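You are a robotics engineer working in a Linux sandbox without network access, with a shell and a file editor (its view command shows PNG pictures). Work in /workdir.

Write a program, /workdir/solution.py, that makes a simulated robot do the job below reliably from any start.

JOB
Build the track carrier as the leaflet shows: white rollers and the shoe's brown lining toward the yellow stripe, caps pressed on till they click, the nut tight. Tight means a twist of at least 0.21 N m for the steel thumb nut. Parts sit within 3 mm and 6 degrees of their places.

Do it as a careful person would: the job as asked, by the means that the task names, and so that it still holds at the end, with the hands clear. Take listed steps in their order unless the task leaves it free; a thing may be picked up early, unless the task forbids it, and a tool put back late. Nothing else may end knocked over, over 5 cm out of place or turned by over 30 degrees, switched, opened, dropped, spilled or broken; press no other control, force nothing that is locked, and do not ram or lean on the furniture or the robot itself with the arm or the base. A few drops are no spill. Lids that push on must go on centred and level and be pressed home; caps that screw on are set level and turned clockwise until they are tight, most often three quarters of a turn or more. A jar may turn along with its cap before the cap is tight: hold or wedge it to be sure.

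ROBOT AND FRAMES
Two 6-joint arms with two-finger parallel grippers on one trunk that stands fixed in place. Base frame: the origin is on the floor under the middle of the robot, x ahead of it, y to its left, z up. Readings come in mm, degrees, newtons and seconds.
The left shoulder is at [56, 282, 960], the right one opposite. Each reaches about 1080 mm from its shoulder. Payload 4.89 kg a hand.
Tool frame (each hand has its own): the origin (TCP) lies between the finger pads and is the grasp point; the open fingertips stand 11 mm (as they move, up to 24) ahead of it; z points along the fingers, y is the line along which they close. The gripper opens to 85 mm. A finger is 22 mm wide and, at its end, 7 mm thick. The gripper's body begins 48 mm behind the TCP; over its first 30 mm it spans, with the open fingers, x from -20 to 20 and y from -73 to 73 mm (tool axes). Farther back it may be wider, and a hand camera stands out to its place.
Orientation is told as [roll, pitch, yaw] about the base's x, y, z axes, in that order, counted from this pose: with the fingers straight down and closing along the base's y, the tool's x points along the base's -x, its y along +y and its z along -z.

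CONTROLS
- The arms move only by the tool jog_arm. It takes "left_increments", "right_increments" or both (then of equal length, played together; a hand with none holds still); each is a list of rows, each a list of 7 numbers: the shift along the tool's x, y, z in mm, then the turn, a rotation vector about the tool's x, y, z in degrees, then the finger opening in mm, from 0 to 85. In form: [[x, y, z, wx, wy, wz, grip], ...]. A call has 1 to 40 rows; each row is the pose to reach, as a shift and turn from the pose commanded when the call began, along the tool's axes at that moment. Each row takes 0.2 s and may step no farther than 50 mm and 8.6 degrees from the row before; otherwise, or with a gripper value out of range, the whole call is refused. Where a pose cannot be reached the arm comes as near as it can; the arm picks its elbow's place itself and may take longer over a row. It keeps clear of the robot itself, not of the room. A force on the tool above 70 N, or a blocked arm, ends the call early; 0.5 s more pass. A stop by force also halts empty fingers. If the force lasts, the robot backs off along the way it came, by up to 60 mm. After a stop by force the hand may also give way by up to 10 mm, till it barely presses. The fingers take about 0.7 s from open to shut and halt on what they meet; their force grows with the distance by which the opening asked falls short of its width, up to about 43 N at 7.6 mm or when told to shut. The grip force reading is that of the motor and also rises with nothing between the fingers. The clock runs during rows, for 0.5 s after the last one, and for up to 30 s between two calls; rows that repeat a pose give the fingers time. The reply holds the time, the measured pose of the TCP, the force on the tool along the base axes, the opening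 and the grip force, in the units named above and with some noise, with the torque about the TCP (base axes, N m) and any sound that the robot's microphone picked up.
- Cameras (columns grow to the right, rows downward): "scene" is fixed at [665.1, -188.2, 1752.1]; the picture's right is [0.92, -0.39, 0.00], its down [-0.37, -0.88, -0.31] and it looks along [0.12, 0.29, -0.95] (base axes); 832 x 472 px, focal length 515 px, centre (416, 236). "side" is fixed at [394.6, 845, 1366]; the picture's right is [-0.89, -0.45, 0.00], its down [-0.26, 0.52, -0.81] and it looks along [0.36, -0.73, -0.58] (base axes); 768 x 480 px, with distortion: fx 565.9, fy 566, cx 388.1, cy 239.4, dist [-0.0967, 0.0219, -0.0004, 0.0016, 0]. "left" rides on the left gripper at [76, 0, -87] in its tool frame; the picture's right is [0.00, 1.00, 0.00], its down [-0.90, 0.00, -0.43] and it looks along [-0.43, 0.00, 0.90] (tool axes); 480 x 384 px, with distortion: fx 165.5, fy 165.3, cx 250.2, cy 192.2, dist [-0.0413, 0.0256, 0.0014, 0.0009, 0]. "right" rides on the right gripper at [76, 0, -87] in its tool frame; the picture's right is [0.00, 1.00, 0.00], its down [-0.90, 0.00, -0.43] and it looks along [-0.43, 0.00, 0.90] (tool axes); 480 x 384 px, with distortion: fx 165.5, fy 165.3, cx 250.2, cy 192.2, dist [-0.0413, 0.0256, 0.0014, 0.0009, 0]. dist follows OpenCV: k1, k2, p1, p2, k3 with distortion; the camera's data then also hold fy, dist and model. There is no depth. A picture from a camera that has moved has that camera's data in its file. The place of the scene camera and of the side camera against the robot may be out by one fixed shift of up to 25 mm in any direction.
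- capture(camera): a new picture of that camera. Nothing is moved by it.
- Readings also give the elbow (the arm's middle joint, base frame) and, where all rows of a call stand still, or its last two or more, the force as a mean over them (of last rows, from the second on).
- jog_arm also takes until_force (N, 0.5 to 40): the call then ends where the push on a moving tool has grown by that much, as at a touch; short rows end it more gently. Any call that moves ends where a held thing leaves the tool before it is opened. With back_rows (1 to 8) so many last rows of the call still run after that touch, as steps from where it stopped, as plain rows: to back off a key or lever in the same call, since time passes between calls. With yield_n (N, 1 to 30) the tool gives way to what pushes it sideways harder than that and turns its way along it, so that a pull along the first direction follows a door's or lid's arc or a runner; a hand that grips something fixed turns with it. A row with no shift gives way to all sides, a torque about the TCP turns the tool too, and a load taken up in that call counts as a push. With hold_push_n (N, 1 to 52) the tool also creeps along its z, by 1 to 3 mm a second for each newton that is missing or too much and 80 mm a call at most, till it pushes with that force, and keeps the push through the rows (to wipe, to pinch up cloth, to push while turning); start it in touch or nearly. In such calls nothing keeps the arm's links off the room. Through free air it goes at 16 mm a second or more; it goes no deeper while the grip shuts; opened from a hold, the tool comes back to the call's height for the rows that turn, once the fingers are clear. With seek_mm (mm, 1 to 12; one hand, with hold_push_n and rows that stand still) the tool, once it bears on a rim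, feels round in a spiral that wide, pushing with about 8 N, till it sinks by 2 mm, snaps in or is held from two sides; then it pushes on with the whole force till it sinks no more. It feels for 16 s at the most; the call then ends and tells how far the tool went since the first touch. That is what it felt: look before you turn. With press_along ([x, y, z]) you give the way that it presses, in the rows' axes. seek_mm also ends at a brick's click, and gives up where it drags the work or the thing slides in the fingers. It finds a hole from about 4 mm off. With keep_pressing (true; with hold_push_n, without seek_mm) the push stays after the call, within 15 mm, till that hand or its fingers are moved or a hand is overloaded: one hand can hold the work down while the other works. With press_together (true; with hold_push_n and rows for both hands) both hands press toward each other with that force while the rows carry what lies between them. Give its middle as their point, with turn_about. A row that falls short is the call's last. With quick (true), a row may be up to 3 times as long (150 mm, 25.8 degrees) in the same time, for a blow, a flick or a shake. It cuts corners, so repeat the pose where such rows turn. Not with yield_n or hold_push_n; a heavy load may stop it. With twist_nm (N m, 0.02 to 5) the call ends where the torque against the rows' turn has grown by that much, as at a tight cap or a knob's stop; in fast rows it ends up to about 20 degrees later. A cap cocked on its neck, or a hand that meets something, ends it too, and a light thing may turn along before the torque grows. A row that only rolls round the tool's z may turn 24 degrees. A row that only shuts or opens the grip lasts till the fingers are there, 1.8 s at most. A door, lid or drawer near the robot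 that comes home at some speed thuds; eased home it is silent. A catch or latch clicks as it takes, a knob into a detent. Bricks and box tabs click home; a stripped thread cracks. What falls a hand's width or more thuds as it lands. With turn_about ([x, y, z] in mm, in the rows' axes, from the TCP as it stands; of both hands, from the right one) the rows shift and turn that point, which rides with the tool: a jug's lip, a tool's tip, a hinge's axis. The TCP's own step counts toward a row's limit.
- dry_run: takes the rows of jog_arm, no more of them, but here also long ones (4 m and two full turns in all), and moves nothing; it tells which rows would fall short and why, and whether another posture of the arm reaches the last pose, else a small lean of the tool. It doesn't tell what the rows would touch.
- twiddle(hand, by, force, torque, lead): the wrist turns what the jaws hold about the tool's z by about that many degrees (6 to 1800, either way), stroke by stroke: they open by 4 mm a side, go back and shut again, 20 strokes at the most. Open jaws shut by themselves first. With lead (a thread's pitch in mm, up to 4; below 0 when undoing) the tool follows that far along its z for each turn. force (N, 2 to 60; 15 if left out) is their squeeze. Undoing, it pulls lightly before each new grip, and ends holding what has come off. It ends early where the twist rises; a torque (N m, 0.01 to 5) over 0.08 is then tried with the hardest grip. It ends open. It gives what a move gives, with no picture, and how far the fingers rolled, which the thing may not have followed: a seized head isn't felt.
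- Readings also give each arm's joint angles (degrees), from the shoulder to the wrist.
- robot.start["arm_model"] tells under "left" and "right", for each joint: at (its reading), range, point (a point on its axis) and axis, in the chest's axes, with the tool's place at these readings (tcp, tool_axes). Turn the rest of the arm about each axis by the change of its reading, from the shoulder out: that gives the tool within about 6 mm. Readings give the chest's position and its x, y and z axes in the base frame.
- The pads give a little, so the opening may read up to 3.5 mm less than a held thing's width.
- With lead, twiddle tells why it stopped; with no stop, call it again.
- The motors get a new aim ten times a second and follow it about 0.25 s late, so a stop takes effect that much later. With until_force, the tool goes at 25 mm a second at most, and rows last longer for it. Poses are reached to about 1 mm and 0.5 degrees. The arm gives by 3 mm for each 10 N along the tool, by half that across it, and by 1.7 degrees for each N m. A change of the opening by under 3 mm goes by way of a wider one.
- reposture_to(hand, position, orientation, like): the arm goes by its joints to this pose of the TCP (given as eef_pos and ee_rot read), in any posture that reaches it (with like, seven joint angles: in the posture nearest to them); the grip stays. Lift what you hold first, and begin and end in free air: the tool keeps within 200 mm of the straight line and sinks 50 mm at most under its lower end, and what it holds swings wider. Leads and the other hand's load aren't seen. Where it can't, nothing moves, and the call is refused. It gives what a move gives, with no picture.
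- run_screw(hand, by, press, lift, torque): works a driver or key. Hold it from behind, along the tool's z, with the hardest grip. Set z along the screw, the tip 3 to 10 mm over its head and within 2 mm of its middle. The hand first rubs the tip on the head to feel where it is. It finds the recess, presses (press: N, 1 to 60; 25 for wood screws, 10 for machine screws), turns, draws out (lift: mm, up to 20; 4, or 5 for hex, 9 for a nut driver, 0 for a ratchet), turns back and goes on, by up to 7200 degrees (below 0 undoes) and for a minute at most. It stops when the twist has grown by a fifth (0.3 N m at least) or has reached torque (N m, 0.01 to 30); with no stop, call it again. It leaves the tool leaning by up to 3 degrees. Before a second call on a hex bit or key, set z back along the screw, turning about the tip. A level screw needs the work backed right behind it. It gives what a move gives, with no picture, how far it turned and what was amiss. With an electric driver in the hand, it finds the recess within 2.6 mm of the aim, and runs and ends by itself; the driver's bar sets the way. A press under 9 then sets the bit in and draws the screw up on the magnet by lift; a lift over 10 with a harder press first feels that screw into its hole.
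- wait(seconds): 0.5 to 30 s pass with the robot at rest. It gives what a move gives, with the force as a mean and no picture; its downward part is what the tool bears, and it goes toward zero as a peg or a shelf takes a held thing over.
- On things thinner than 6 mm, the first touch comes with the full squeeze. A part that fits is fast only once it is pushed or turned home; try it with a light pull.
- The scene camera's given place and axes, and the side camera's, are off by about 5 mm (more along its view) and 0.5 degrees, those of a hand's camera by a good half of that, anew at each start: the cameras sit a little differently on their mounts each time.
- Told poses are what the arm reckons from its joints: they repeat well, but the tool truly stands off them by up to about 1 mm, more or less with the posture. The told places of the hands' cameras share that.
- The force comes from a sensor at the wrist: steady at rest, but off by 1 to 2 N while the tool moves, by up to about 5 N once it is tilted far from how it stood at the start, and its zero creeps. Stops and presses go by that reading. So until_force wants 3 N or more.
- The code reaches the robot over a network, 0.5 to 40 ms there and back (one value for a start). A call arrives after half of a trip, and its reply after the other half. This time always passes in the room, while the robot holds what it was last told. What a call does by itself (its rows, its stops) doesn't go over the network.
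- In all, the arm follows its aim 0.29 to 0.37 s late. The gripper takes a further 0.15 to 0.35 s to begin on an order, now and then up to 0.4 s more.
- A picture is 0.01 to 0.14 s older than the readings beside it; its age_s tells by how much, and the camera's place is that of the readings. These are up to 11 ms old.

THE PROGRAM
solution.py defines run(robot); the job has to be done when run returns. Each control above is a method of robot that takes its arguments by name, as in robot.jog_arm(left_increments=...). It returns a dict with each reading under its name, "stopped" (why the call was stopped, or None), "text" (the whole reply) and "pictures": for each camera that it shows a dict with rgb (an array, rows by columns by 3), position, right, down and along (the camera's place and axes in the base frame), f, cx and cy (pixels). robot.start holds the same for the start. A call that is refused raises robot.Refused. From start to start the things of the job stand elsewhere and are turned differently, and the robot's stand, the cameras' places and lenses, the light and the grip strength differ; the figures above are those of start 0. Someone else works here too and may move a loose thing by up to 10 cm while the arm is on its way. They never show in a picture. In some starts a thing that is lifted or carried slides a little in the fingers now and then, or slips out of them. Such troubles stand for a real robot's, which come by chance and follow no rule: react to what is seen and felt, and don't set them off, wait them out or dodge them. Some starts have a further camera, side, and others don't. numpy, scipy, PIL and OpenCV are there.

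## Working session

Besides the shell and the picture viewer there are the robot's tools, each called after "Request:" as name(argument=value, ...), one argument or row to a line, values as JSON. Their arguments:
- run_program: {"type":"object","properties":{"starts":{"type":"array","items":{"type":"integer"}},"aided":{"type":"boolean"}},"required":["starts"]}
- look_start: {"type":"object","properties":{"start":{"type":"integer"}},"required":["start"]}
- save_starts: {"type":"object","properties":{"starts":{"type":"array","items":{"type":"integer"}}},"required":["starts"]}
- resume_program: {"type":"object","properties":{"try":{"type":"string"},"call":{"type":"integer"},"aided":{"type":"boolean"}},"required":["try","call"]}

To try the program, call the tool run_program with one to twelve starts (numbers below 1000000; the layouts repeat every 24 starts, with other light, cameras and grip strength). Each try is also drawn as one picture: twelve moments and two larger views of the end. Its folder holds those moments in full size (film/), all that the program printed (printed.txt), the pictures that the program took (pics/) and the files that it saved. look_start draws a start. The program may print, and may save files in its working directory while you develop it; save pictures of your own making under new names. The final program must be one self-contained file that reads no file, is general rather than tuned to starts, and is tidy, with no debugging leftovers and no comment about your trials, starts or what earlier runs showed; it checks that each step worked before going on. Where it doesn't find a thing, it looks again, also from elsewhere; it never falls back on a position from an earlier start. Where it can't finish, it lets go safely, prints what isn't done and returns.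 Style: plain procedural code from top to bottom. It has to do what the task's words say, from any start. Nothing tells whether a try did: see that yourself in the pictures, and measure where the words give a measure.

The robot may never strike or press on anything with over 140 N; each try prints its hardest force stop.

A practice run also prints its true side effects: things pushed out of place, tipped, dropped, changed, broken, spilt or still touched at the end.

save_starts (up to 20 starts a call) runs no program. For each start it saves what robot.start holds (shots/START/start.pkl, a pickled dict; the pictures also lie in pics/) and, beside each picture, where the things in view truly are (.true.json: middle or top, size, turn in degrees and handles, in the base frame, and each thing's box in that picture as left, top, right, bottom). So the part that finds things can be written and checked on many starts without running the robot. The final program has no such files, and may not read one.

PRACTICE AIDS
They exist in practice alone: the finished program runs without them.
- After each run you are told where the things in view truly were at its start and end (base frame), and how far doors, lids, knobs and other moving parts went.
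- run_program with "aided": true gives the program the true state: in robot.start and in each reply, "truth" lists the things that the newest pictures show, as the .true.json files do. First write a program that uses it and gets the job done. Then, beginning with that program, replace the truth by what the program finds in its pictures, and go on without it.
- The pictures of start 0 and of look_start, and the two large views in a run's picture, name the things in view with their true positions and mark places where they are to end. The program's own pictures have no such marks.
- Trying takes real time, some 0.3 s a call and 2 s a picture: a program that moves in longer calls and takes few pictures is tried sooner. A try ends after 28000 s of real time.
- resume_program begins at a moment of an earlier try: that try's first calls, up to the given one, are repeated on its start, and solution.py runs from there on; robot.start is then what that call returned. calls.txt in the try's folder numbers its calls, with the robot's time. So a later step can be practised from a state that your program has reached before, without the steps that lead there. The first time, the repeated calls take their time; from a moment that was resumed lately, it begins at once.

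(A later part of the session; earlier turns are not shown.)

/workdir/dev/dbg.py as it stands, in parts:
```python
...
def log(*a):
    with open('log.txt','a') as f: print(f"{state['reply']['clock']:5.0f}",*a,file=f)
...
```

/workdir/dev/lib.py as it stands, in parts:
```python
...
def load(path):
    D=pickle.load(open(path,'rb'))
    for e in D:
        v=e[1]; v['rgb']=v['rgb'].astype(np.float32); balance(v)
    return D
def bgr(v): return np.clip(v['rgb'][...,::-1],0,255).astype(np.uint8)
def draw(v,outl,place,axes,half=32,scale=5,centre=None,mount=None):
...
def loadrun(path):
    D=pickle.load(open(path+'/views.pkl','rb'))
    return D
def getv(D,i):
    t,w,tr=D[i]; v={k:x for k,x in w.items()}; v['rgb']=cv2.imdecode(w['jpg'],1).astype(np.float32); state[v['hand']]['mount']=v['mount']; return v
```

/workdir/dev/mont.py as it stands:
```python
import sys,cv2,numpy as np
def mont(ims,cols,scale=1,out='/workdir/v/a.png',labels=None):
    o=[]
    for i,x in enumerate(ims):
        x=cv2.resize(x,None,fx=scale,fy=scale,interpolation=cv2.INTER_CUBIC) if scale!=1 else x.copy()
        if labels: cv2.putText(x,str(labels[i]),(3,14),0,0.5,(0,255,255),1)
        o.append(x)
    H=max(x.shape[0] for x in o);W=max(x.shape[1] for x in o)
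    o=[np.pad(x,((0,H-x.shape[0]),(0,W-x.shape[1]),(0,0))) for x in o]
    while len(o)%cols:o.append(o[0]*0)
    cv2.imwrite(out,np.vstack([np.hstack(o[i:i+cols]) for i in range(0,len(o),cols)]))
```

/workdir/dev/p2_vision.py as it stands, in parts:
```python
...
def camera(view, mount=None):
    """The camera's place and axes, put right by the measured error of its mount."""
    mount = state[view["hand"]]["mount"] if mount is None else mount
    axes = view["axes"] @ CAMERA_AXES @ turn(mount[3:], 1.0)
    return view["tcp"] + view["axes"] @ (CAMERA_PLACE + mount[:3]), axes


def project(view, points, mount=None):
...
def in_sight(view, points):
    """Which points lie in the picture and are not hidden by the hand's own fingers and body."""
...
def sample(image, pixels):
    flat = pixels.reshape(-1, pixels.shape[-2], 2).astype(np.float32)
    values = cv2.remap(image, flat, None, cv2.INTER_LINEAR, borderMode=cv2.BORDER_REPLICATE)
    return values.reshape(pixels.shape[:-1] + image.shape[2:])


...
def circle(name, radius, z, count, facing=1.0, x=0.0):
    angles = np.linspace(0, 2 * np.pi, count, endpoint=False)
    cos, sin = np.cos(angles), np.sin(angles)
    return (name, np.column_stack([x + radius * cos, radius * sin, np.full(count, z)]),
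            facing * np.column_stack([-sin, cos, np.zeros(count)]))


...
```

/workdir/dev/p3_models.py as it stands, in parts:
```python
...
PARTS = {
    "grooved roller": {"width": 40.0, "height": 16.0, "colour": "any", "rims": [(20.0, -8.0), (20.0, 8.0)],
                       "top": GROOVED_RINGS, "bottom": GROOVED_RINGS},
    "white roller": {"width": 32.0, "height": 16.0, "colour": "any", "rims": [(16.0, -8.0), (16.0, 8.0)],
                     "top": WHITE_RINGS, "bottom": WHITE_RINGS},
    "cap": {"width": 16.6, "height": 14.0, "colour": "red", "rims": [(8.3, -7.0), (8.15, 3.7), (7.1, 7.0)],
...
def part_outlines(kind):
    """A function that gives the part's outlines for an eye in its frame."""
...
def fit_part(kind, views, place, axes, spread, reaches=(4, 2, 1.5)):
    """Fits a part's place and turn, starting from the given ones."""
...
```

```bash
cd /workdir/runs; head -14 012_start19/log.txt | cut -c1-200; echo; awk '/STEP spring/{p=1} p' 012_start0/log.txt | cut -c1-170 | head -24
```

```text
   10 fingers left 0.91 [ 1.2 -2.3 -1.9]
   18 fingers right 0.91 [-0.7  2.5 -0.3]
   40 SURVEY True [888.9  78.7 754.2  32.1] sh0.99 sp0.99 wh0.98 wh0.98 ca0.98 sp0.92 ca0.91 ca0.91 ca0.89 sh0.80 nu0.72 sh0.65 wh0.52 nu0.41 nu0.39 nu0.38 wh0.37 wh0.37 wh0.37 wh0.36 wh0.35 wh0.35 wh
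   59 deckcal 0.69 [ 1.7 -2.5 -1.2 -0.3  0.2  0.1] [888.1  79.7 754.2  32.5]
   59 STEP grooved roller (-80.0, 34.0)
   88 SURVEY True [889.5  78.9 754.2  32.2] ca0.99 ca0.98 sp0.95 nu0.93 sp0.90 ca0.80 sh0.76 ca0.68 sh0.61 wh0.58 sh0.53 sh0.51 wh0.51 sh0.49 wh0.49 nu0.49 nu0.44 nu0.41 nu0.40 nu0.40 wh0.38 wh0.36 wh
  114 SURVEY True [888.7  79.1 754.2  32.2] sh1.00 sp0.99 ca0.97 sp0.94 ca0.93 nu0.79 ca0.78 ca0.76 sp0.65 sh0.59 sh0.53 wh0.53 nu0.51 sh0.49 nu0.48 wh0.48 nu0.46 nu0.41 wh0.40 wh0.38 wh0.37 nu0.36 wh
  123   seen grooved roller [940.  387.4 748. ] tilt 0 m 0.49 sup 1 # 33 l ('T', array([1. , 0.4, 0. ]), 0) 
  123   plan mount l [0.6 0. ] -> -22 0  off [ 0.   0.  16.8] h 8.0 cost 0
  132    hand [-0.5 -0.  -0. ] 0.5 op 39.0 # 37 (array([ 0.7, -0. ,  0.1]), 0)
  136    deck [0.3 0.7 0.  0.1] 0.45 # 38
  138    hand [-0.2  0.1 -0. ] 0.49 op 39.0 # 39 (array([ 0.3, -0.2, -0.5]), 0)
  138    hoverdeck [0. 0. 0. 0.] 0.0
  140    deck [ 0.4 -0.3  0.   0. ] 0.46 # 40

  497 STEP spring (-35.0, 0.0)
  506   seen spring [ 722.4 -131.9  752. ] tilt 0 m 0.32 sup 1 # 114 l ('T', array([1.4, 0.1, 0. ]), 0) 
  506   REJECTED spring [ 722.5 -132.5  748. ] 0.95 # 114
  513   seen spring [834.7  74.1 752. ] tilt 0 m 0.39 sup 1 # 117 l ('T', array([0.7, 0.1, 0. ]), 0) 
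  513   plan mount l [-21.   0.] -> -12 0  off [ 0.   0.  19.4] h 12.0 cost 0
  522    hand [ 1.2  0.1 -0. ] 0.33 op 15.5 # 121 (array([ 0.9, -0.1,  0.2]), 0)
  527    hand [1.  0.1 0. ] 0.38 op 15.5 # 123 (array([ 0.7, -0.6, -0.4]), 2)
  527    hoverdeck [ 0.2 -0.   0.  -0.2] 0.62
  532     press 8.0 {} [-0.4 -0.3 34.2] F [-2.8  0.7  7.2]
  532     BEARS [-0.4 -0.3 34.2]
  537      ! ['move']  the left tool went since the first touch: [-1.3, 0.2, -33.5]
  537     press 8.0 {'seek_mm': 3.0} [-1.9 -0.4  0.6] F [-0.9  0.3  1.6]
  537    slide True [1.1 0.9] -> [-1.9 -0.4  0.6] F [-0.9  0.1  1.6]
  543    sits False [-0.  -0.  -5.8] 0.43 # 124 (754.0, 0)
  569 SURVEY True [922.6 196.3 754.2  -1.7] ca0.33 sh1.00 nu1.00 sp0.95 sp0.86 sh0.73 sh0.67 sp0.56 sh0.51 sh0.49 nu0.43 wh0.36 wh0.36 wh0.36 wh0.36 wh0.36 wh0.36 wh0.35 
  578   seen spring [ 722.6 -131.6  752. ] tilt 0 m 0.38 sup 1 # 133 l ('T', array([1.6, 0.4, 0. ]), 0) 
  578   plan MOVE l [-36.8   0. ] -> -32 0 [675. -25. 740.] off [ 0.   0.  21.6] h 12.0 cost 2
  601   seen spring [675.3 -24.8 752. ] tilt 0 m 0.4 sup 1 # 136 l ('T', array([0.3, 0.2, 0. ]), 0) 
  601   plan MOVE l [-31.7   0. ] -> -27 0 [672.5  37.5 740. ] off [ 0.   0.  19.4] h 12.0 cost 1
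  624   seen spring [672.5  37.7 752. ] tilt 0 m 0.39 sup 1 # 139 l ('T', array([ 0.5, -0.3,  0. ]), 0) 
  624   plan MOVE l [-27.3   0. ] -> -22 0 [672.5 100.  740. ] off [ 0.   0.  19.4] h 12.0 cost 1
  648   seen spring [672.4  99.6 752. ] tilt 0 m 0.4 sup 1 # 142 l ('T', array([0.4, 0.6, 0. ]), 0) 
  648   plan MOVE l [-22.4   0. ] -> -17 0 [672.5 160.  740. ] off [ 0.   0.  19.4] h 12.0 cost 1
  671   seen spring [671.7 160.5 752. ] tilt 0 m 0.4 sup 1 # 145 l ('T', array([0.7, 0.5, 0. ]), 0) 
```

```bash
cd /workdir/dev; cat > sm.py <<'E'
import sys,re,glob
# compact anomaly digest of run logs
for d in sorted(glob.glob(f'/workdir/runs/{sys.argv[1]}_start*'),key=lambda x:int(x.split('start')[-1])):
    if len(sys.argv)>2 and d.split('start')[-1] not in sys.argv[2].split(','): continue
    L=open(d+'/log.txt').read().split('\n'); print('==',d.split('/')[-1],L[-2].strip()); step=None; n=0; prev=''
    for l in L[:-2]:
        t=l[:5].strip(); b=' '.join(l[5:].split())
        if b.startswith('STEP ') and 'FAILED' not in b: step=b[5:].replace('.0','').replace(' roller','').replace(' ',''); continue
        if re.match(r'(fingers|deckcal|seen|plan mount|hand|hoverdeck|slide True|sits True|press|tight True|twist|deck \[|plan MOVE|\! \[.(move|tighten_nut|press).\] (heard: snap|fingers rolled|the left tool|the twist))',b): 
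            m=re.match(r'plan MOVE (.)',b)
            if m: print('  ',t,step,'MOVE',m.group(1),re.sub(r'off.*cost','c',b[12:])); n+=1
            prev=b
            continue
        if b.startswith('SURVEY'):
            if step is None: continue
            b=b[:12]
        if b.startswith('REJECTED') and prev.startswith('seen'): b+=' | '+prev[prev.index('tilt'):][:60]
        print('  ',t,step,b[:150]); prev=b; n+=1
        if n>int(sys.argv[3] if len(sys.argv)>3 else 14): print('   ...'); break
E
python sm.py 012 0,1,4,6,19 22
```

```text
== 012_start0 787 END done 8 pics 160 real 906 cpu 67
   124 grooved(80,34) SURVEY True 
   132 grooved(80,34) MOVE l [-2.2 0. ] -> 14 0 [817.5 550. 740. ] c 4
   238 white(80,-34) LINE UP FAILED
   247 white(80,-34) SET ASIDE
   269 white(80,-34) LINE UP FAILED
   278 white(80,-34) SET ASIDE
   378 cap(80,34) PICK FAILED [(28.0, np.float64(-6.5), False), (27.5, np.float64(-6.6), False), (28.0, np.float64(-2.1), True), (28.0, np.float64(-0.4), False)] # 85
   427 cap(-80,-34) PICK FAILED [(28.0, np.float64(-8.3), False), (28.0, np.float64(-8.8), False), (28.0, np.float64(-2.4), True), (28.0, np.float64(0.0), False)] # 97
   506 spring(-35,0) REJECTED spring [ 722.5 -132.5 748. ] 0.95 # 114 | tilt 0 m 0.32 sup 1 # 114 l ('T', array([1.4, 0.1, 0. ]), 0)
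   532 spring(-35,0) BEARS [-0.4 -0.3 34.2]
   543 spring(-35,0) sits False [-0. -0. -5.8] 0.43 # 124 (754.0, 0)
   569 spring(-35,0) SURVEY True 
   578 spring(-35,0) MOVE l [-36.8 0. ] -> -32 0 [675. -25. 740.] c 2
   601 spring(-35,0) MOVE l [-31.7 0. ] -> -27 0 [672.5 37.5 740. ] c 1
   624 spring(-35,0) MOVE l [-27.3 0. ] -> -22 0 [672.5 100. 740. ] c 1
   648 spring(-35,0) MOVE l [-22.4 0. ] -> -17 0 [672.5 160. 740. ] c 1
   671 spring(-35,0) MOVE l [-17.4 0. ] -> -12 0 [672.5 222.5 740. ] c 1
   695 spring(-35,0) MOVE l [-12. 0.] -> -6 0 [670. 282.5 740. ] c 1
   718 spring(-35,0) MOVE l [-6.4 0. ] -> -12 0 [672.5 220. 740. ] c 1
   743 spring(-35,0) MOVE l [-12.1 0. ] -> -7 0 [670. 280. 740.] c 1
   767 spring(-35,0) MOVE l [-6.7 0. ] -> -1 0 [670. 340. 740.] c 1
   783 spring(-35,0) STEP FAILED
== 012_start1 758 END done 9 pics 183 real 880 cpu 53
   202 white(80,-34) LINE UP FAILED
   211 white(80,-34) SET ASIDE
   249 white(80,-34) LINE UP FAILED
   258 white(80,-34) SET ASIDE
   358 cap(80,34) MOVE r [-33.2 0. ] -> 10 0 [ 627.5 -115. 740. ] c 5
   400 cap(80,34) PICK FAILED [(28.0, np.float64(-9.9), False), (28.0, np.float64(-9.7), False), (28.0, np.float64(-3.3), True), (28.0, np.float64(-0.2), False)] # 95
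   449 cap(-80,-34) MOVE r [-0.8 0. ] -> 15 0 [697.5 -35. 740. ] c 4
   490 cap(-80,-34) PICK FAILED [(27.6, np.float64(-8.2), False), (27.6, np.float64(-8.6), False), (27.6, np.float64(-3.5), True), (27.6, np.float64(-0.3), False)] # 110
   602 spring(35,0) REJECTED spring [850. -57.5 748. ] 0.86 # 135 | tilt 0 m 0.28 sup 1 # 135 l ('T', array([-0.8, 0.6, 0. ]), 0
   632 spring(35,0) SURVEY True 
   643 spring(35,0) REJECTED spring [850. -57.5 748. ] 0.86 # 146 | tilt 0 m 0.33 sup 1 # 146 l ('T', array([-1.1, 1.2, 0. ]), 0
   651 spring(35,0) REJECTED spring [925. 202.5 748. ] 0.31 # 149 | tilt 0 m 0.21 sup 1 # 149 l ('T', array([-0.3, 0.1, 0.2]), 0
   680 spring(35,0) SURVEY True 
   689 spring(35,0) REJECTED spring [850. -57.5 748. ] 0.84 # 160 | tilt 0 m 0.27 sup 1 # 160 l ('T', array([-1. , 0.4, 0. ]), 0
   696 spring(35,0) REJECTED spring [922.5 207.5 748. ] 0.28 # 163 | tilt 0 m 0.23 sup 1 # 163 l ('T', array([-1.1, -1. , 0.2]), 
   724 spring(35,0) SURVEY True 
   734 spring(35,0) REJECTED spring [852.5 -57.5 748. ] 0.87 # 174 | tilt 0 m 0.29 sup 1 # 174 l ('T', array([-0.8, 1. , 0. ]), 0
   742 spring(35,0) REJECTED spring [1065. 560. 748.] 0.44 # 177
   753 spring(35,0) REJECTED spring [925. 205. 748.] 0.26 # 180 | tilt 0 m 0.27 sup 1 # 180 l ('T', array([-0.6, -0.6, 0.2]), 
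   753 spring(35,0) STEP FAILED
== 012_start4 1267 END done 8 pics 192 real 2253 cpu 60
   230 cap(80,34) MOVE r [-0.1 32. ] -> 9 32 [ 627.5 -127.5 740. ] c 88
   259 cap(80,34) MOVE l [-158.4 32. ] -> 24 -56 [627.5 92.5 740. ] c 28
   269 cap(80,34) PICK FAILED [(85.1, np.float64(-7.2), False), (30.8, np.float64(-6.5), False), (30.8, np.float64(-2.7), True), (30.8, np.float64(-0.2), False)] # 62
   280 cap(80,34) MOVE r [ 34.1 -56. ] -> 27 32 [627.5 105. 740. ] c 29
   373 cap(-80,-34) PICK FAILED [(28.0, np.float64(-8.0), False), (28.0, np.float64(-8.1), False), (28.0, np.float64(-3.7), True), (28.0, np.float64(-0.3), False)] # 77
   438 cap(80,-34) PICK FAILED [(27.7, np.float64(-7.2), False), (27.7, np.float64(-7.2), False), (27.7, np.float64(-3.2), True), (27.7, np.float64(-0.5), False)] # 89
   495 spring(-35,0) BEARS [-0.5 0.2 28.1]
   512 spring(-35,0) DECK MOVED 5.143895412811677 [764.9 98.2 754.2 -81.9]
   512 spring(-35,0) sits False [-0. -0. -6.2] 0.38 # 105 (754.0, 0)
   552 spring(-35,0) BEARS [-1.1 -0. 23.5]
   572 spring(-35,0) BEARS [-0.8 -0.7 19.7]
   591 spring(-35,0) BEARS [ 1.3 -0.2 18.6]
   608 spring(-35,0) slide False [-0.1 0.3] -> [ 3.5 -0.7 18. ] F [-5.5 3. 10.4]
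   610 spring(-35,0) DECK MOVED 4.527195876594565 [764.6 94.4 754.2 -81.6]
   616 spring(-35,0) LINE UP FAILED
   625 spring(-35,0) SET ASIDE
   652 spring(-35,0) BEARS [-0.3 0.1 33.5]
   657 spring(-35,0) BEARS [-1.7 -0.4 23.7]
   676 spring(-35,0) BEARS [ 0.1 1.1 20.1]
   693 spring(-35,0) slide False [ 1.9 -1.7] -> [-0.1 1.7 18.4] F [ 1.1 -7.2 9.9]
   697 spring(-35,0) LINE UP FAILED
   705 spring(-35,0) SET ASIDE
   734 spring(-35,0) BEARS [-0.3 0.3 23.8]
   ...
== 012_start6 1600 END done 8 pics 191 real 3041 cpu 62
   122 grooved(80,34) SURVEY True 
   239 cap(-80,34) MOVE r [-5.2 0. ] -> 15 0 [625. -60. 740.] c 5
   308 cap(80,34) MOVE r [-74.6 -56. ] -> 20 32 [625. 5. 740.] c 14
   346 cap(80,34) MOVE l [-149.7 32. ] -> 21 -56 [625. 65. 740.] c 25
   506 spring(-35,0) sits False [ 0. -0. -3.8] 0.3 # 105 (754.0, 0)
   532 spring(-35,0) BEARS [-0.1 0.5 34.7]
   539 spring(-35,0) BEARS [-1.3 0.6 24. ]
   559 spring(-35,0) BEARS [ 0.8 0.9 23.5]
   576 spring(-35,0) slide False [0.6 0.1] -> [ 2.2 0.4 23.4] F [-3.9 3.7 6.6]
   578 spring(-35,0) DECK MOVED 4.371790677372712 [795.8 103.6 754.2 -89.5]
   587 spring(-35,0) BEARS [-0.5 0.6 23.5]
   607 spring(-35,0) BEARS [ 1.6 1.2 23.3]
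   627 spring(-35,0) BEARS [ 2.2 4.1 22.7]
   644 spring(-35,0) slide False [ 1.1 -1.2] -> [ 5. 3.3 22.6] F [-0.5 6. 6.6]
   653 spring(-35,0) SET ASIDE
   674 spring(-35,0) DECK MOVED 6.627549008846863 [798.3 98.6 754.2 -88.7]
   686 spring(-35,0) BEARS [-0.2 0.5 24. ]
   706 spring(-35,0) BEARS [-0.6 -2.6 23.9]
   722 spring(-35,0) slide False [0.4 0.5] -> [ 2.1 -3. 23.4] F [-4.5 2. 8.9]
   725 spring(-35,0) DECK MOVED 5.367756393744857 [797.6 93.8 754.2 -88.3]
   735 spring(-35,0) BEARS [-0.3 0.8 23.2]
   755 spring(-35,0) BEARS [ 2.1 -0.4 22.6]
   775 spring(-35,0) BEARS [ 2.2 -3.5 22.7]
   ...
== 012_start19 514 END done 0 pics 151 real 621 cpu 38
   88 grooved(-80,34) SURVEY True 
   114 grooved(-80,34) SURVEY True 
   149 grooved(-80,34) LINE UP FAILED
   158 grooved(-80,34) SET ASIDE
   190 grooved(-80,34) ! ['move'] stopped in row 5 (left hand): the held thing left the tool; the commanded pose is now the measured one
   190 grooved(-80,34) LINE UP FAILED
   191 grooved(-80,34) SET ASIDE
   220 grooved(-80,34) SURVEY True 
   229 grooved(-80,34) MOVE l [-58.2 24. ] -> -25 1 [687.5 67.5 740. ] c 4
   279 grooved(-80,34) LINE UP FAILED
   288 grooved(-80,34) SET ASIDE
   323 grooved(-80,34) LINE UP FAILED
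   331 grooved(-80,34) SET ASIDE
   348 grooved(-80,34) PICK FAILED [(51.2, np.float64(-0.1), False), (51.2, np.float64(-0.3), False), (39.7, '', False), (0.0, np.float64(0.0), False)] # 98
   380 grooved(-80,34) LINE UP FAILED
   388 grooved(-80,34) SET ASIDE
   421 grooved(-80,34) LINE UP FAILED
   429 grooved(-80,34) SET ASIDE
   461 grooved(-80,34) LINE UP FAILED
   469 grooved(-80,34) SET ASIDE
   502 grooved(-80,34) LINE UP FAILED
   510 grooved(-80,34) SET ASIDE
   510 grooved(-80,34) STEP FAILED
   ...
```

```bash
cd /workdir/dev; cat > q.py <<'E'
import pickle,numpy as np
np.set_printoptions(precision=1,suppress=True,linewidth=200)
C=pickle.load(open('/workdir/runs/012_start3/calls.pkl','rb'))
for c in C:
    if (58<c['t']<95 or 355<c['t']<404) and c['h']=='left':
        print(round(c['t']),c['tag'][-1:], c['cmd'][:3], c['meas']-c['cmd'], 'F',c['F'], bool(c['r']), list(c['k']))
for c in C:
    if 'hold_push_n' in c['k']: print(repr(c['text'])); break
E
python q.py; grep -n "hoverdeck\|hand \|LINE UP" ../runs/012_start0/log.txt | grep -B3 "LINE UP"| cut -c1-150
```

```text
58 ['view_of'] [896.9 170.9 845. ] [-0.3  0.4 -0.2  0.   0.2 -0.1] F [ 0.   0.1 -0.5] False ['grip']
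63 ['view_of'] [750.2  42.7 832. ] [-0.5 -0.  -0.4  0.  -0.1  0.1] F [-0.4  0.4 -0.5] False ['grip']
65 ['view_of'] [660.6 202.4 832. ] [-0.4  0.   0.2  0.1 -0.   0.1] F [ 0.3  0.4 -0.4] False ['grip']
67 ['view_of'] [790.3 328.5 832. ] [-0.6 -0.  -0.1  0.1 -0.1  0.1] F [0.3 0.2 0.1] False ['grip']
71 ['view_of'] [744.  156.6 832. ] [-0.3 -0.4  0.  -0.1  0.1  0. ] F [0.6 0.4 0.3] False ['grip']
72 ['pick_up'] [695.9 193.7 793.1] [-0.2 -0.2 -0.6 -0.1  0.1 -0.1] F [0.2 1.1 0. ] False ['grip']
74 ['pick_up'] [695.9 193.7 767.1] [-0.3 -0.2 -0.4  0.   0.1  0. ] F [0.2 0.5 0.1] False ['step', 'until_force']
76 ['pick_up'] [695.9 193.7 767.1] [-0.4 -0.2 -0.3  0.   0.1  0. ] F [0.1 0.4 0. ] False ['grip']
78 ['pick_up'] [695.9 193.7 850. ] [-0.5  0.1 -0.2  0.   0.1 -0.1] F [ 0.1  0.5 -1.5] False []
80 ['view_of'] [931.7 161.5 850. ] [0.  0.3 0.  0.  0.1 0. ] F [ 0.7 -0.1 -2.2] False ['grip']
82 ['line_up'] [972.5 215.2 814.3] [-0.2  0.6 -0.1  0.   0.1  0. ] F [ 0.2 -0.6 -1. ] False ['grip']
83 ['slide_on'] [972.5 215.2 809.3] [ 0.1  0.5 -0.2  0.   0.1  0. ] F [ 0.7  0.2 -1.3] False ['step']
84 ['slide_on'] [972.4 214.6 809.3] [ 0.1 -0.1 -1.  -0.1  0.1  0. ] F [ 0.   0.1 -1.5] False []
87 ['slide_on'] [972.5 214.9 783.8] [0. 0. 0. 0. 0. 0.] F [ 0.4 -0.4 -0.2] True ['step', 'until_force']
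88 ['fit_on'] [972.5 214.9 784.3] [ 0.   0.  -0.1  0.   0.   0. ] F [ 0.9 -0.3 -1.5] False []
89 ['fit_on'] [972.5 214.9 784.3] [0. 0. 0. 0. 0. 0.] F [ 0.6  0.  -0.3] False ['grip', 'hold']
90 ['fit_on'] [972.5 214.9 850. ] [ 0.   0.1 -0.2  0.   0.   0. ] F [-0.4  0.1 -0.9] False []
92 ['view_of'] [933.  200.7 850. ] [-0.4 -0.   0.4 -0.1 -0.1 -0.1] F [-0.2  0.1 -0.7] False ['grip']
94 ['view_of'] [1051.2  248.3  832. ] [-0.6  0.2  0.   0.1 -0.2 -0.2] F [ 0.8 -0.6 -0.9] False ['grip']
357 ['pick_up'] [747.3 102.8 766.5] [ 0.7  0.7 -1.3 -0.  -0.   0.5] F [ 0.  -0.4  0. ] False ['step', 'until_force']
358 ['pick_up'] [747.3 102.8 766.5] [ 0.8  0.7 -1.2 -0.  -0.   0.5] F [-0.2 -0.7 -0.2] False ['grip']
359 ['pick_up'] [747.3 102.8 850. ] [ 0.7 -0.3 -1.6 -0.  -0.   0.5] F [-0.2 -0.6 -1. ] False []
361 ['view_of'] [921.3 153.2 850. ] [ 0.   1.4 -1.3  0.3 -0.2  0.4] F [-0.3 -0.8 -0.6] False ['grip']
363 ['line_up'] [895.2  74.1 813.6] [ 0.9  0.5 -1.1  0.2 -0.1  0.4] F [-0.3 -0.9 -0.5] False ['grip']
364 ['slide_on'] [895.2  74.1 808.6] [ 0.9  0.8 -1.4  0.3 -0.1  0.4] F [ 0.3 -1.6 -1. ] False ['step']
365 ['slide_on'] [894.3  73.3 808.6] [ 0.8  0.7 -1.   0.3 -0.1  0.4] F [-0.1 -0.3 -1. ] False []
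367 ['slide_on'] [895.1  74.  799.7] [0. 0. 0. 0. 0. 0.] F [-0.4 -0.7  1.7] True ['step', 'until_force']
369 ['press'] [894.7  73.8 798.7] [0. 0. 0. 0. 0. 0.] F [-3.5  0.4 15.4] False ['hold', 'hold_push_n', 'press_along']
370 ['fit_on'] [894.7  73.8 799.2] [ 0.   0.  -0.5  0.  -0.   0. ] F [-3.4  0.3 15.5] False []
372 ['fit_on'] [894.7  73.8 799.2] [-0.2  0.1 -1.6  0.   0.1  0.1] F [-0.1 -1.3 -0.5] False ['grip', 'hold']
373 ['fit_on'] [894.7  73.8 850. ] [  0.2   0.3 -10.3   0.    0.1   0.1] F [-0.2 -0.5 -0.9] False []
375 ['view_of'] [877.  102.9 850. ] [ 1.   0.9 -9.3  0.   0.3  0.1] F [-0.7 -1.  -0.9] False ['grip']
378 ['view_of'] [ 683.8 -174.3  832. ] [ 0.1  0.4 -9.2 -0.1 -0.1  0. ] F [-1.  -0.8 -0.7] False ['grip']
380 ['view_of'] [641.   -5.4 832. ] [ 0.6  1.1 -8.9 -0.  -0.  -0.1] F [-0.4 -1.  -0.9] False ['grip']
382 ['view_of'] [801.6  77.9 832. ] [ 0.7  1.  -9.5 -0.1 -0.1 -0.1] F [-0.7 -0.7 -0.7] False ['grip']
385 ['view_of'] [740.  -52.7 832. ] [ 0.1  0.  -9.  -0.3  0.1  0.2] F [-0.5 -0.8 -0.2] False ['grip']
387 ['pick_up'] [674.6 -14.  792.5] [ 0.1  0.5 -8.4 -0.2  0.1 -0.2] F [-0.7 -1.  -0.6] False ['grip']
389 ['pick_up'] [674.8 -13.5 764.1] [0. 0. 0. 0. 0. 0.] F [-0.1 -0.9  0.8] True ['step', 'until_force']
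391 ['pick_up'] [674.8 -13.5 764.1] [0.1 0.2 0.5 0.  0.  0. ] F [ 0.1 -0.3  0.6] False ['grip']
392 ['pick_up'] [674.8 -13.5 850. ] [-0.1  0.5 -0.4  0.  -0.1  0. ] F [-0.7 -0.6 -1.1] False []
395 ['view_of'] [923.7 161.1 850. ] [-0.   1.2  0.   0.2 -0.   0.1] F [-0.4 -0.5 -1.3] False ['grip']
397 ['line_up'] [911.1 247.7 812.8] [-0.3  0.6  0.   0.2 -0.   0.1] F [-0.2 -1.  -1.1] False ['grip']
398 ['slide_on'] [911.1 247.7 807.8] [-0.2  0.5  0.   0.2 -0.   0.1] F [-0.4 -0.4 -0.6] False ['step']
399 ['slide_on'] [911.3 247.1 807.8] [-0.4  1.1  0.2  0.2 -0.   0.1] F [-0.3 -0.1 -0.2] False []
401 ['slide_on'] [910.7 247.6 799.6] [0. 0. 0. 0. 0. 0.] F [-0.9 -0.6  0.7] True ['step', 'until_force']
403 ['press'] [910.5 247.4 798.6] [0. 0. 0. 0. 0. 0.] F [-5.1 -0.9 15.7] False ['hold', 'hold_push_n', 'press_along']
404 ['fit_on'] [910.5 247.4 799.1] [ 0.   0.  -0.5  0.   0.   0. ] F [-4.2 -0.2 13.8] False []
"ipper_force: 0.2\nright_joint angles: [-23.6, 12.2, 0.0, 99.0, 111.3, 90.2, -23.8]\nright_elbow: [145.1, -450.2, 1375.2]\nleft joints allow a turn about the tool's z of: [170.0, -180.0]\nchest position: [-0.4, 0.0, 960.2]\nchest axes: [[1.0, 0.0, 0.0006], [0.0, 1.0, 0.0], [-0.0006, 0.0, 1.0]]\nheard: snap"
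31:  206    hoverdeck [-0.  -0.   0.   0.2] 0.33
37:  233    hand [ 1.5 -0.1 -0.6] 0.46 op 31.5 # 56 (array([ 0.6,  0.1, -0.1]), 0)
38:  238    hand [ 0.3 -0.1 -0.1] 0.45 op 31.5 # 58 (array([ 1.2, -0.2, -0. ]), 0)
39:  238   LINE UP FAILED
43:  264    hand [ 1.3 -0.1 -0.5] 0.45 op 32.0 # 63 (array([ 0.9, -0.1, -0.4]), 0)
44:  269    hand [ 0.1 -0.2 -0. ] 0.46 op 32.0 # 65 (array([ 0.5, -0.2,  0.8]), 1)
45:  269   LINE UP FAILED
```

```bash
cd /workdir/dev; grep  "hoverdeck\|hand \|LINE UP\|left the tool\|seen\|PICK" ../runs/012_start19/log.txt | cut -c1-150 | head -48; cat > q.py <<'E'
exec(open('lib.py').read())
D=loadrun('/workdir/runs/012_start19')
ims=[bgr(getv(D,i)) for i in (8,9,38,39)]
D=loadrun('/workdir/runs/012_start0')
ims+=[bgr(getv(D,i)) for i in (56,58)]
mont(ims,3)
E
python q.py
```

```text
  123   seen grooved roller [940.  387.4 748. ] tilt 0 m 0.49 sup 1 # 33 l ('T', array([1. , 0.4, 0. ]), 0) 
  132    hand [-0.5 -0.  -0. ] 0.5 op 39.0 # 37 (array([ 0.7, -0. ,  0.1]), 0)
  138    hand [-0.2  0.1 -0. ] 0.49 op 39.0 # 39 (array([ 0.3, -0.2, -0.5]), 0)
  138    hoverdeck [0. 0. 0. 0.] 0.0
  142    hand [-0.2  0.1 -0. ] 0.5 op 39.0 # 41 (array([0.2, 0.2, 0.3]), 0)
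  142    hoverdeck [0. 0. 0. 0.] 0.0
  145    hand [-0.2  0.1 -0. ] 0.49 op 39.0 # 43 (array([ 0.6, -0.3,  0.4]), 0)
  145    hoverdeck [0. 0. 0. 0.] 0.0
  149    hand [ 3.4 -0.5  0. ] 0.32 op 39.0 # 45 (array([ 0.4, -0.2,  5.2]), 1)
  149   LINE UP FAILED
  165   seen grooved roller [812.7 537.9 748. ] tilt 0 m 0.49 sup 1 # 46 l ('T', array([ 0.7, -0.1,  0. ]), 0) 
  174    hand [ 0.5 -0.1 -0. ] 0.48 op 39.0 # 50 (array([0.8, 0.8, 0.4]), 0)
  181    hand [ 0.4 -0.  -0. ] 0.49 op 39.0 # 52 (array([ 0.7,  0.3, -0.1]), 0)
  181    hoverdeck [0. 0. 0. 0.] 0.0
  185    hand [ 0.4 -0.  -0. ] 0.49 op 39.0 # 54 (array([ 0.7,  0.5, -0.2]), 0)
  185    hoverdeck [0. 0. 0. 0.] 0.0
  190      ! ['move'] stopped in row 5 (left hand): the held thing left the tool; the commanded pose is now the measured one 
  190    hand [-2.  -0.1 -0. ] 0.0 op 0.0 # 56 (array([18.8, 38.6, 41.5]), 156)
  190   LINE UP FAILED
  229   seen grooved roller [800.1 108.3 755.2] tilt 23 m 0.46 sup 2 # 65 l ('T', array([1.1, 0.3, 0.2]), 156) 
  254   seen grooved roller [688.9  67.3 748. ] tilt 0 m 0.59 sup 1 # 68 l  
  263    hand [-0.5 -0.  -0. ] 0.59 op 39.7 # 72 (array([ 0.2, -0.2, -0.5]), 180)
  268    hand [-0.7  0.1 -0. ] 0.49 op 39.7 # 74 (array([ 0.3, -0.5, -0.1]), 180)
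  268    hoverdeck [0. 0. 0. 0.] 0.0
  272    hand [-0.7  0.  -0. ] 0.5 op 39.7 # 76 (array([-0.2,  0. ,  0.1]), 180)
  272    hoverdeck [0. 0. 0. 0.] 0.0
  276    hand [-0.7  0.  -0. ] 0.5 op 39.7 # 78 (array([ 0.6,  0.2, -0.2]), 180)
  276    hoverdeck [0. 0. 0. 0.] 0.0
  279    hand [-0.7  0.  -0. ] 0.49 op 39.7 # 80 (array([-0.3, -0.2, -0. ]), 180)
  279    hoverdeck [0. 0. 0. 0.] 0.0
  279   LINE UP FAILED
  295   seen grooved roller [811.4 177.3 748. ] tilt 0 m 0.49 sup 1 # 81 l ('T', array([0.4, 0.3, 0. ]), 180) 
  305    hand [-0.2 -0.  -0. ] 0.55 op 39.7 # 85 (array([ 0.7,  0.5, -0.3]), 180)
  312    hand [-0.3  0.  -0. ] 0.5 op 39.7 # 87 (array([ 0.3,  0.1, -0.3]), 180)
  312    hoverdeck [0. 0. 0. 0.] 0.0
  316    hand [-0.4  0.1  0. ] 0.51 op 39.7 # 89 (array([0.7, 0.3, 0. ]), 180)
  316    hoverdeck [0. 0. 0. 0.] 0.0
  319    hand [-0.3  0.1  0. ] 0.51 op 39.7 # 91 (array([ 0.2, -0. , -0.3]), 180)
  319    hoverdeck [0. 0. 0. 0.] 0.0
  323    hand [-0.4  0.1  0. ] 0.51 op 39.7 # 93 (array([0.4, 0.1, 0.2]), 180)
  323    hoverdeck [0. 0. 0. 0.] 0.0
  323   LINE UP FAILED
  338   seen grooved roller [809.9 177.7 748. ] tilt 0 m 0.56 sup 1 # 94 l ('T', array([ 0.9, -0.3,  0. ]), 180) 
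  347    hand [-0.2 -0.  -0. ] 0.54 op 39.7 # 98 (array([ 0.8,  0.3, -0.1]), 180)
  348   PICK FAILED [(51.2, np.float64(-0.1), False), (51.2, np.float64(-0.3), False), (39.7, '', False), (0.0, np.float64(0.0), False)] # 98
  356   seen grooved roller [802.4 158.8 748. ] tilt 0 m 0.55 sup 1 # 99 l ('T', array([ 0.4, -0.2,  0. ]), 180) 
  364    hand [ 0. -0. -0.] 0.58 op 40.0 # 103 (array([ 0.4,  0.1, -0.3]), 180)
  370    hand [-0.1  0.  -0. ] 0.51 op 40.0 # 105 (array([0.6, 0.4, 0.2]), 180)
```

View /workdir/v/a.png

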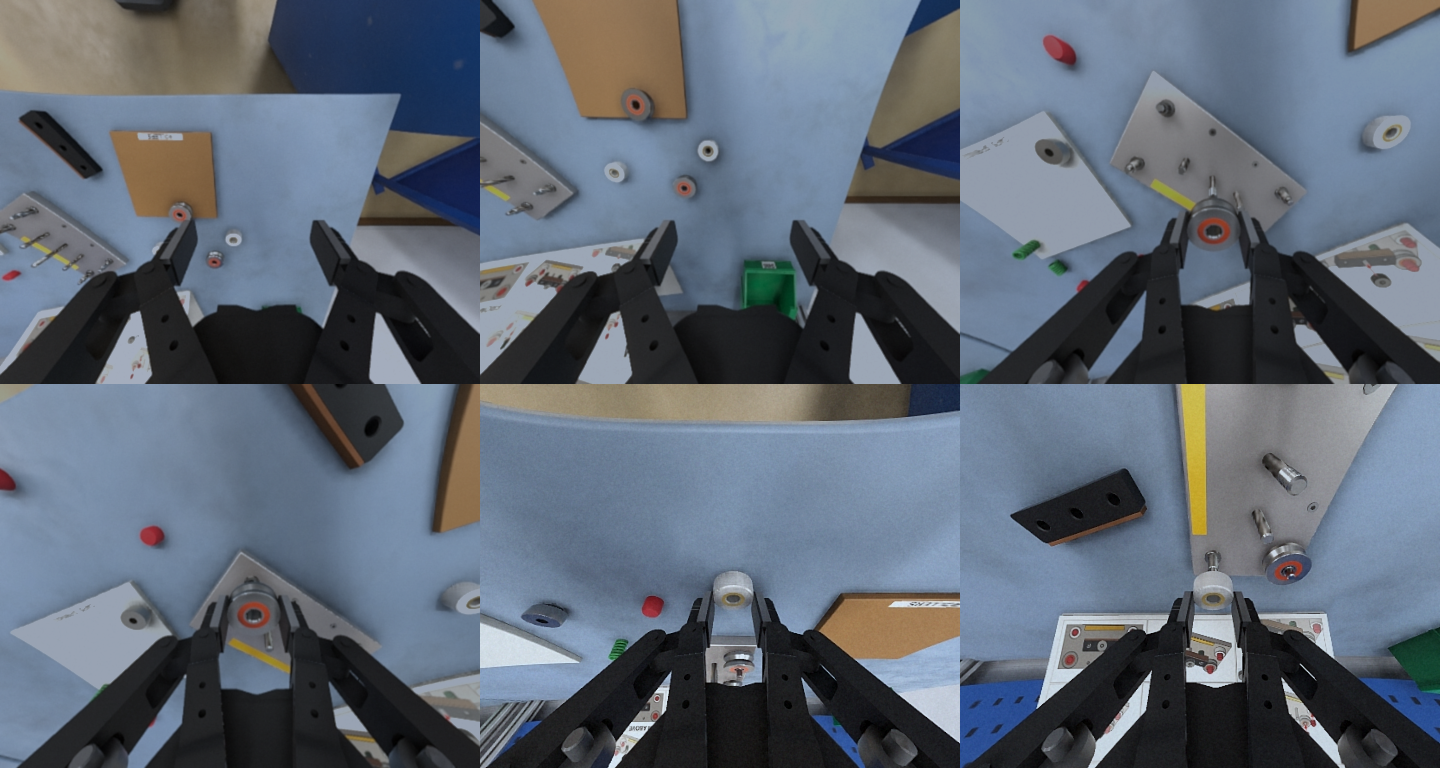

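```bash
cd /workdir/dev; cat >> lib.py <<'E'

KN={'grooved steel roller':'grooved roller','white roller':'white roller','red axle cap':'cap','green spring':'spring','steel thumb nut':'nut','belt shoe':'shoe','carrier deck':'deck'}
def runs(*ns): return [d for n in ns for d in sorted(glob.glob(f'/workdir/runs/{n:03d}_start*'))]
E
cat > q.py <<'E'
exec(open('lib.py').read())
ims=[];lab=[]
for r in runs(11,12):
    D=loadrun(r); out={}
    for i,(tag,w,tr) in enumerate(D[:12]):
        if 'survey' not in tag: continue
        v=getv(D,i)
        for t in tr:
            k=KN.get(t['name']); c=np.array(t['centre'])
            if k in (None,'deck') or t['tilt']>3: continue
            eye=camera(v)[0]
            if np.linalg.norm((c-eye)[:2])>1.0*(eye[2]-c[2]) or not in_sight(v,c+circle(None,20,0,8)[1]).all(): continue
            rad={'grooved roller':9.5,'white roller':12.5,'cap':4,'spring':6,'shoe':10,'nut':9}[k]
            P=c+circle(None,rad,PARTS[k]['height']/2,16)[1]
            col=sample(cv2.GaussianBlur(v['rgb'],(0,0),.7),project(v,P)); L=col.mean(1); ch=col/(3*L[:,None]+1)
            out.setdefault(k,[]).append([*np.median(ch,0),np.median(L)])
    print(r[-8:],' | '.join(f"{k[:2]} r{np.min(o,0)[0]:.2f}-{np.max(o,0)[0]:.2f} g{np.min(o,0)[1]:.2f}-{np.max(o,0)[1]:.2f} L{np.min(o,0)[3]:.0f}-{np.max(o,0)[3]:.0f}" for k,o in sorted(out.items())))
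    n=0
    for i,(tag,w,tr) in enumerate(D):
        if ('examine' in tag or 'sits' in tag or 'line_up' in tag):
            S=[t for t in tr if t['name']=='green spring']
            for t in S:
                c=np.array(t['centre']); v=w
                if np.linalg.norm((c-w['tcp'])[:2])<150 and i>88 and i%4==0 and n<6:
                    v=getv(D,i); p=fit_part('spring',[v],c,np.eye(3),[3,3,0,0,0,0])
                    if p['match']>0: ims.append(draw(v,part_outlines('spring'),p['place'],p['axes'],half=20,scale=5)); lab.append(f"{r[-2:]} {i} {p['match']:.2f}"); n+=1
mont(ims[:35],7,labels=lab)
E
python q.py
```

```text
_start12 ca r0.47-0.60 g0.18-0.24 L85-108 | gr r0.49-0.53 g0.26-0.27 L93-110 | nu r0.33-0.33 g0.33-0.33 L88-98 | sh r0.32-0.32 g0.32-0.33 L33-35 | sp r0.22-0.26 g0.38-0.45 L66-92 | wh r0.32-0.32 g0.33-0.33 L191-202
2_start0 ca r0.49-0.60 g0.18-0.24 L78-126 | gr r0.45-0.52 g0.27-0.29 L106-122 | nu r0.31-0.34 g0.33-0.33 L88-220 | sh r0.31-0.31 g0.32-0.33 L30-35 | sp r0.22-0.25 g0.41-0.47 L71-100 | wh r0.31-0.31 g0.33-0.34 L187-190
2_start1 ca r0.47-0.62 g0.17-0.24 L84-116 | gr r0.49-0.53 g0.27-0.28 L100-126 | sh r0.32-0.32 g0.33-0.33 L31-45 | sp r0.24-0.30 g0.36-0.44 L65-126 | wh r0.30-0.32 g0.33-0.33 L209-226
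_start19 ca r0.52-0.58 g0.19-0.22 L82-109 | gr r0.41-0.47 g0.28-0.31 L103-120 | nu r0.31-0.33 g0.33-0.34 L80-188 | sh r0.31-0.32 g0.32-0.33 L30-46 | sp r0.24-0.26 g0.43-0.43 L72-87 | wh r0.31-0.31 g0.33-0.33 L166-171
2_start3 ca r0.51-0.60 g0.18-0.23 L85-118 | gr r0.42-0.53 g0.26-0.29 L88-134 | nu r0.33-0.34 g0.33-0.33 L88-127 | sh r0.31-0.31 g0.32-0.33 L35-46 | sp r0.23-0.25 g0.41-0.46 L70-84 | wh r0.32-0.32 g0.33-0.33 L199-217
2_start4 ca r0.53-0.61 g0.18-0.22 L81-114 | gr r0.44-0.55 g0.26-0.29 L87-147 | nu r0.32-0.32 g0.33-0.33 L112-122 | sh r0.31-0.32 g0.32-0.33 L36-47 | sp r0.22-0.26 g0.39-0.45 L72-106 | wh r0.32-0.33 g0.33-0.33 L191-209
2_start6 ca r0.52-0.59 g0.19-0.23 L84-103 | gr r0.45-0.52 g0.27-0.29 L110-132 | nu r0.33-0.33 g0.33-0.33 L86-109 | sh r0.31-0.32 g0.32-0.33 L32-38 | sp r0.23-0.25 g0.39-0.45 L73-98 | wh r0.30-0.32 g0.33-0.33 L195-205
```

View /workdir/v/a.png

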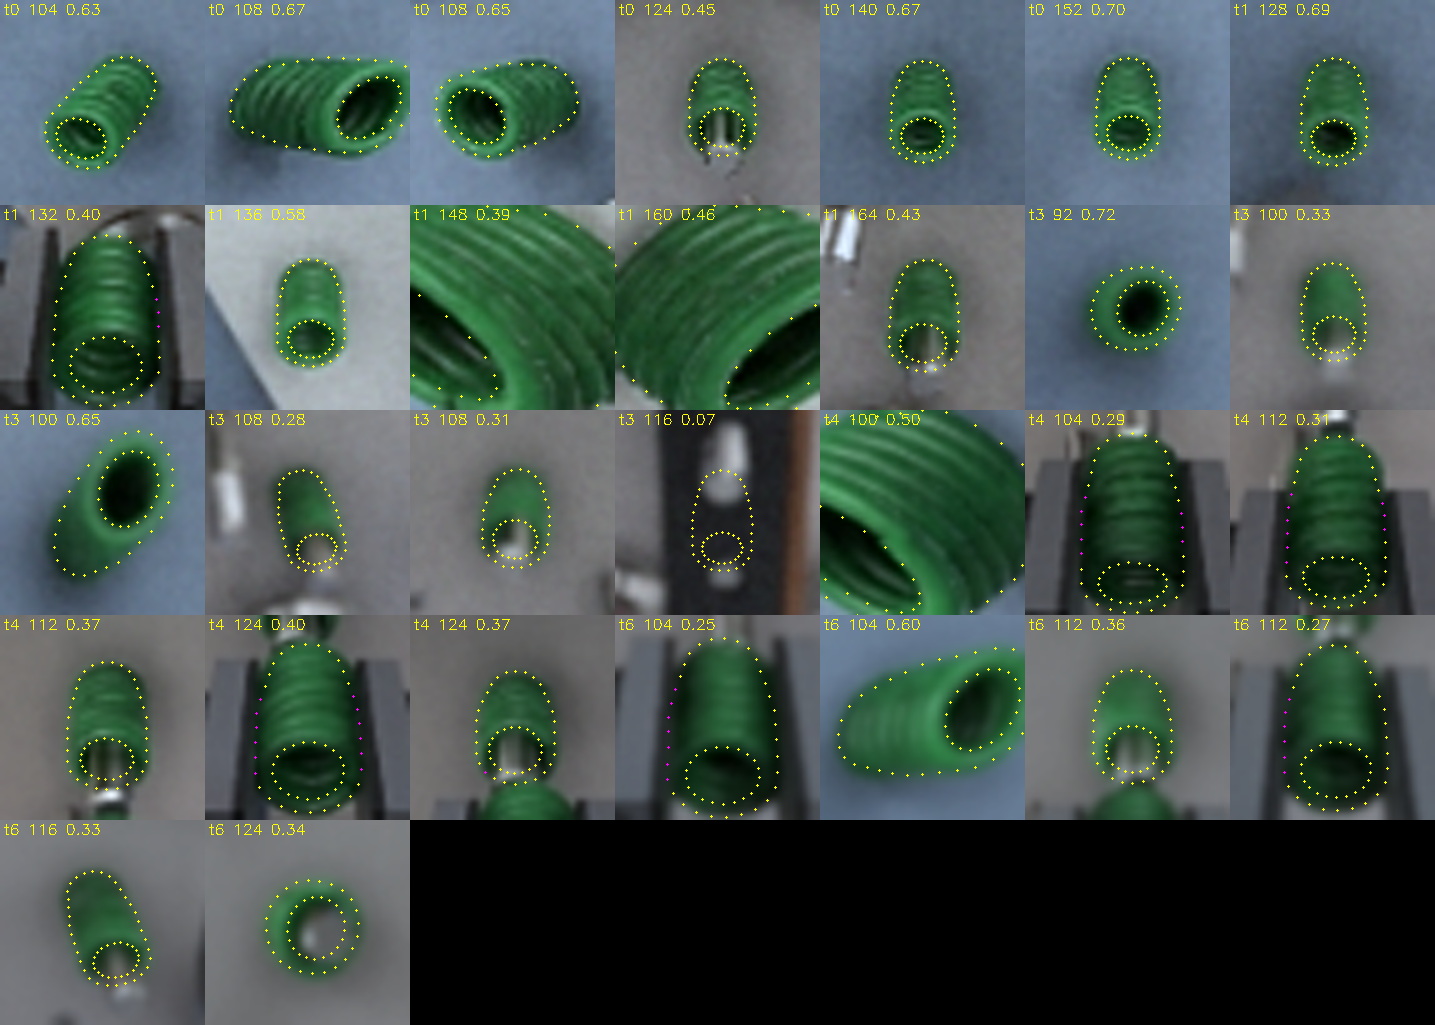

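```bash
cd /workdir/dev; cat > q.py <<'E'
exec(open('lib.py').read())
D=loadrun('/workdir/runs/012_start1')
for i in (146,147,148): print(D[i][1]['pose'],D[i][1]['focal'],D[i][1]['centre'],D[i][1]['dist'],camera(getv(D,i))[0])
mont([bgr(getv(D,i)) for i in (146,147,148)],3)
E
python q.py
```

```text
[ 876.8 -177.5  831.4  -22.8   29.9    0.1] [165.5 165.3] [250.2 192.2] [-0.04  0.03  0.    0.    0.  ] [ 776.26 -133.3   868.  ]
[824.5 -43.7 831.7 -22.5  -0.    0. ] [165.5 165.3] [250.2 192.2] [-0.04  0.03  0.    0.    0.  ] [754.33 -12.82 917.94]
[967.8  13.6 831.6 -22.5  24.9   0.2] [165.5 165.3] [250.2 192.2] [-0.04  0.03  0.    0.    0.  ] [870.2   55.58 877.94]
```

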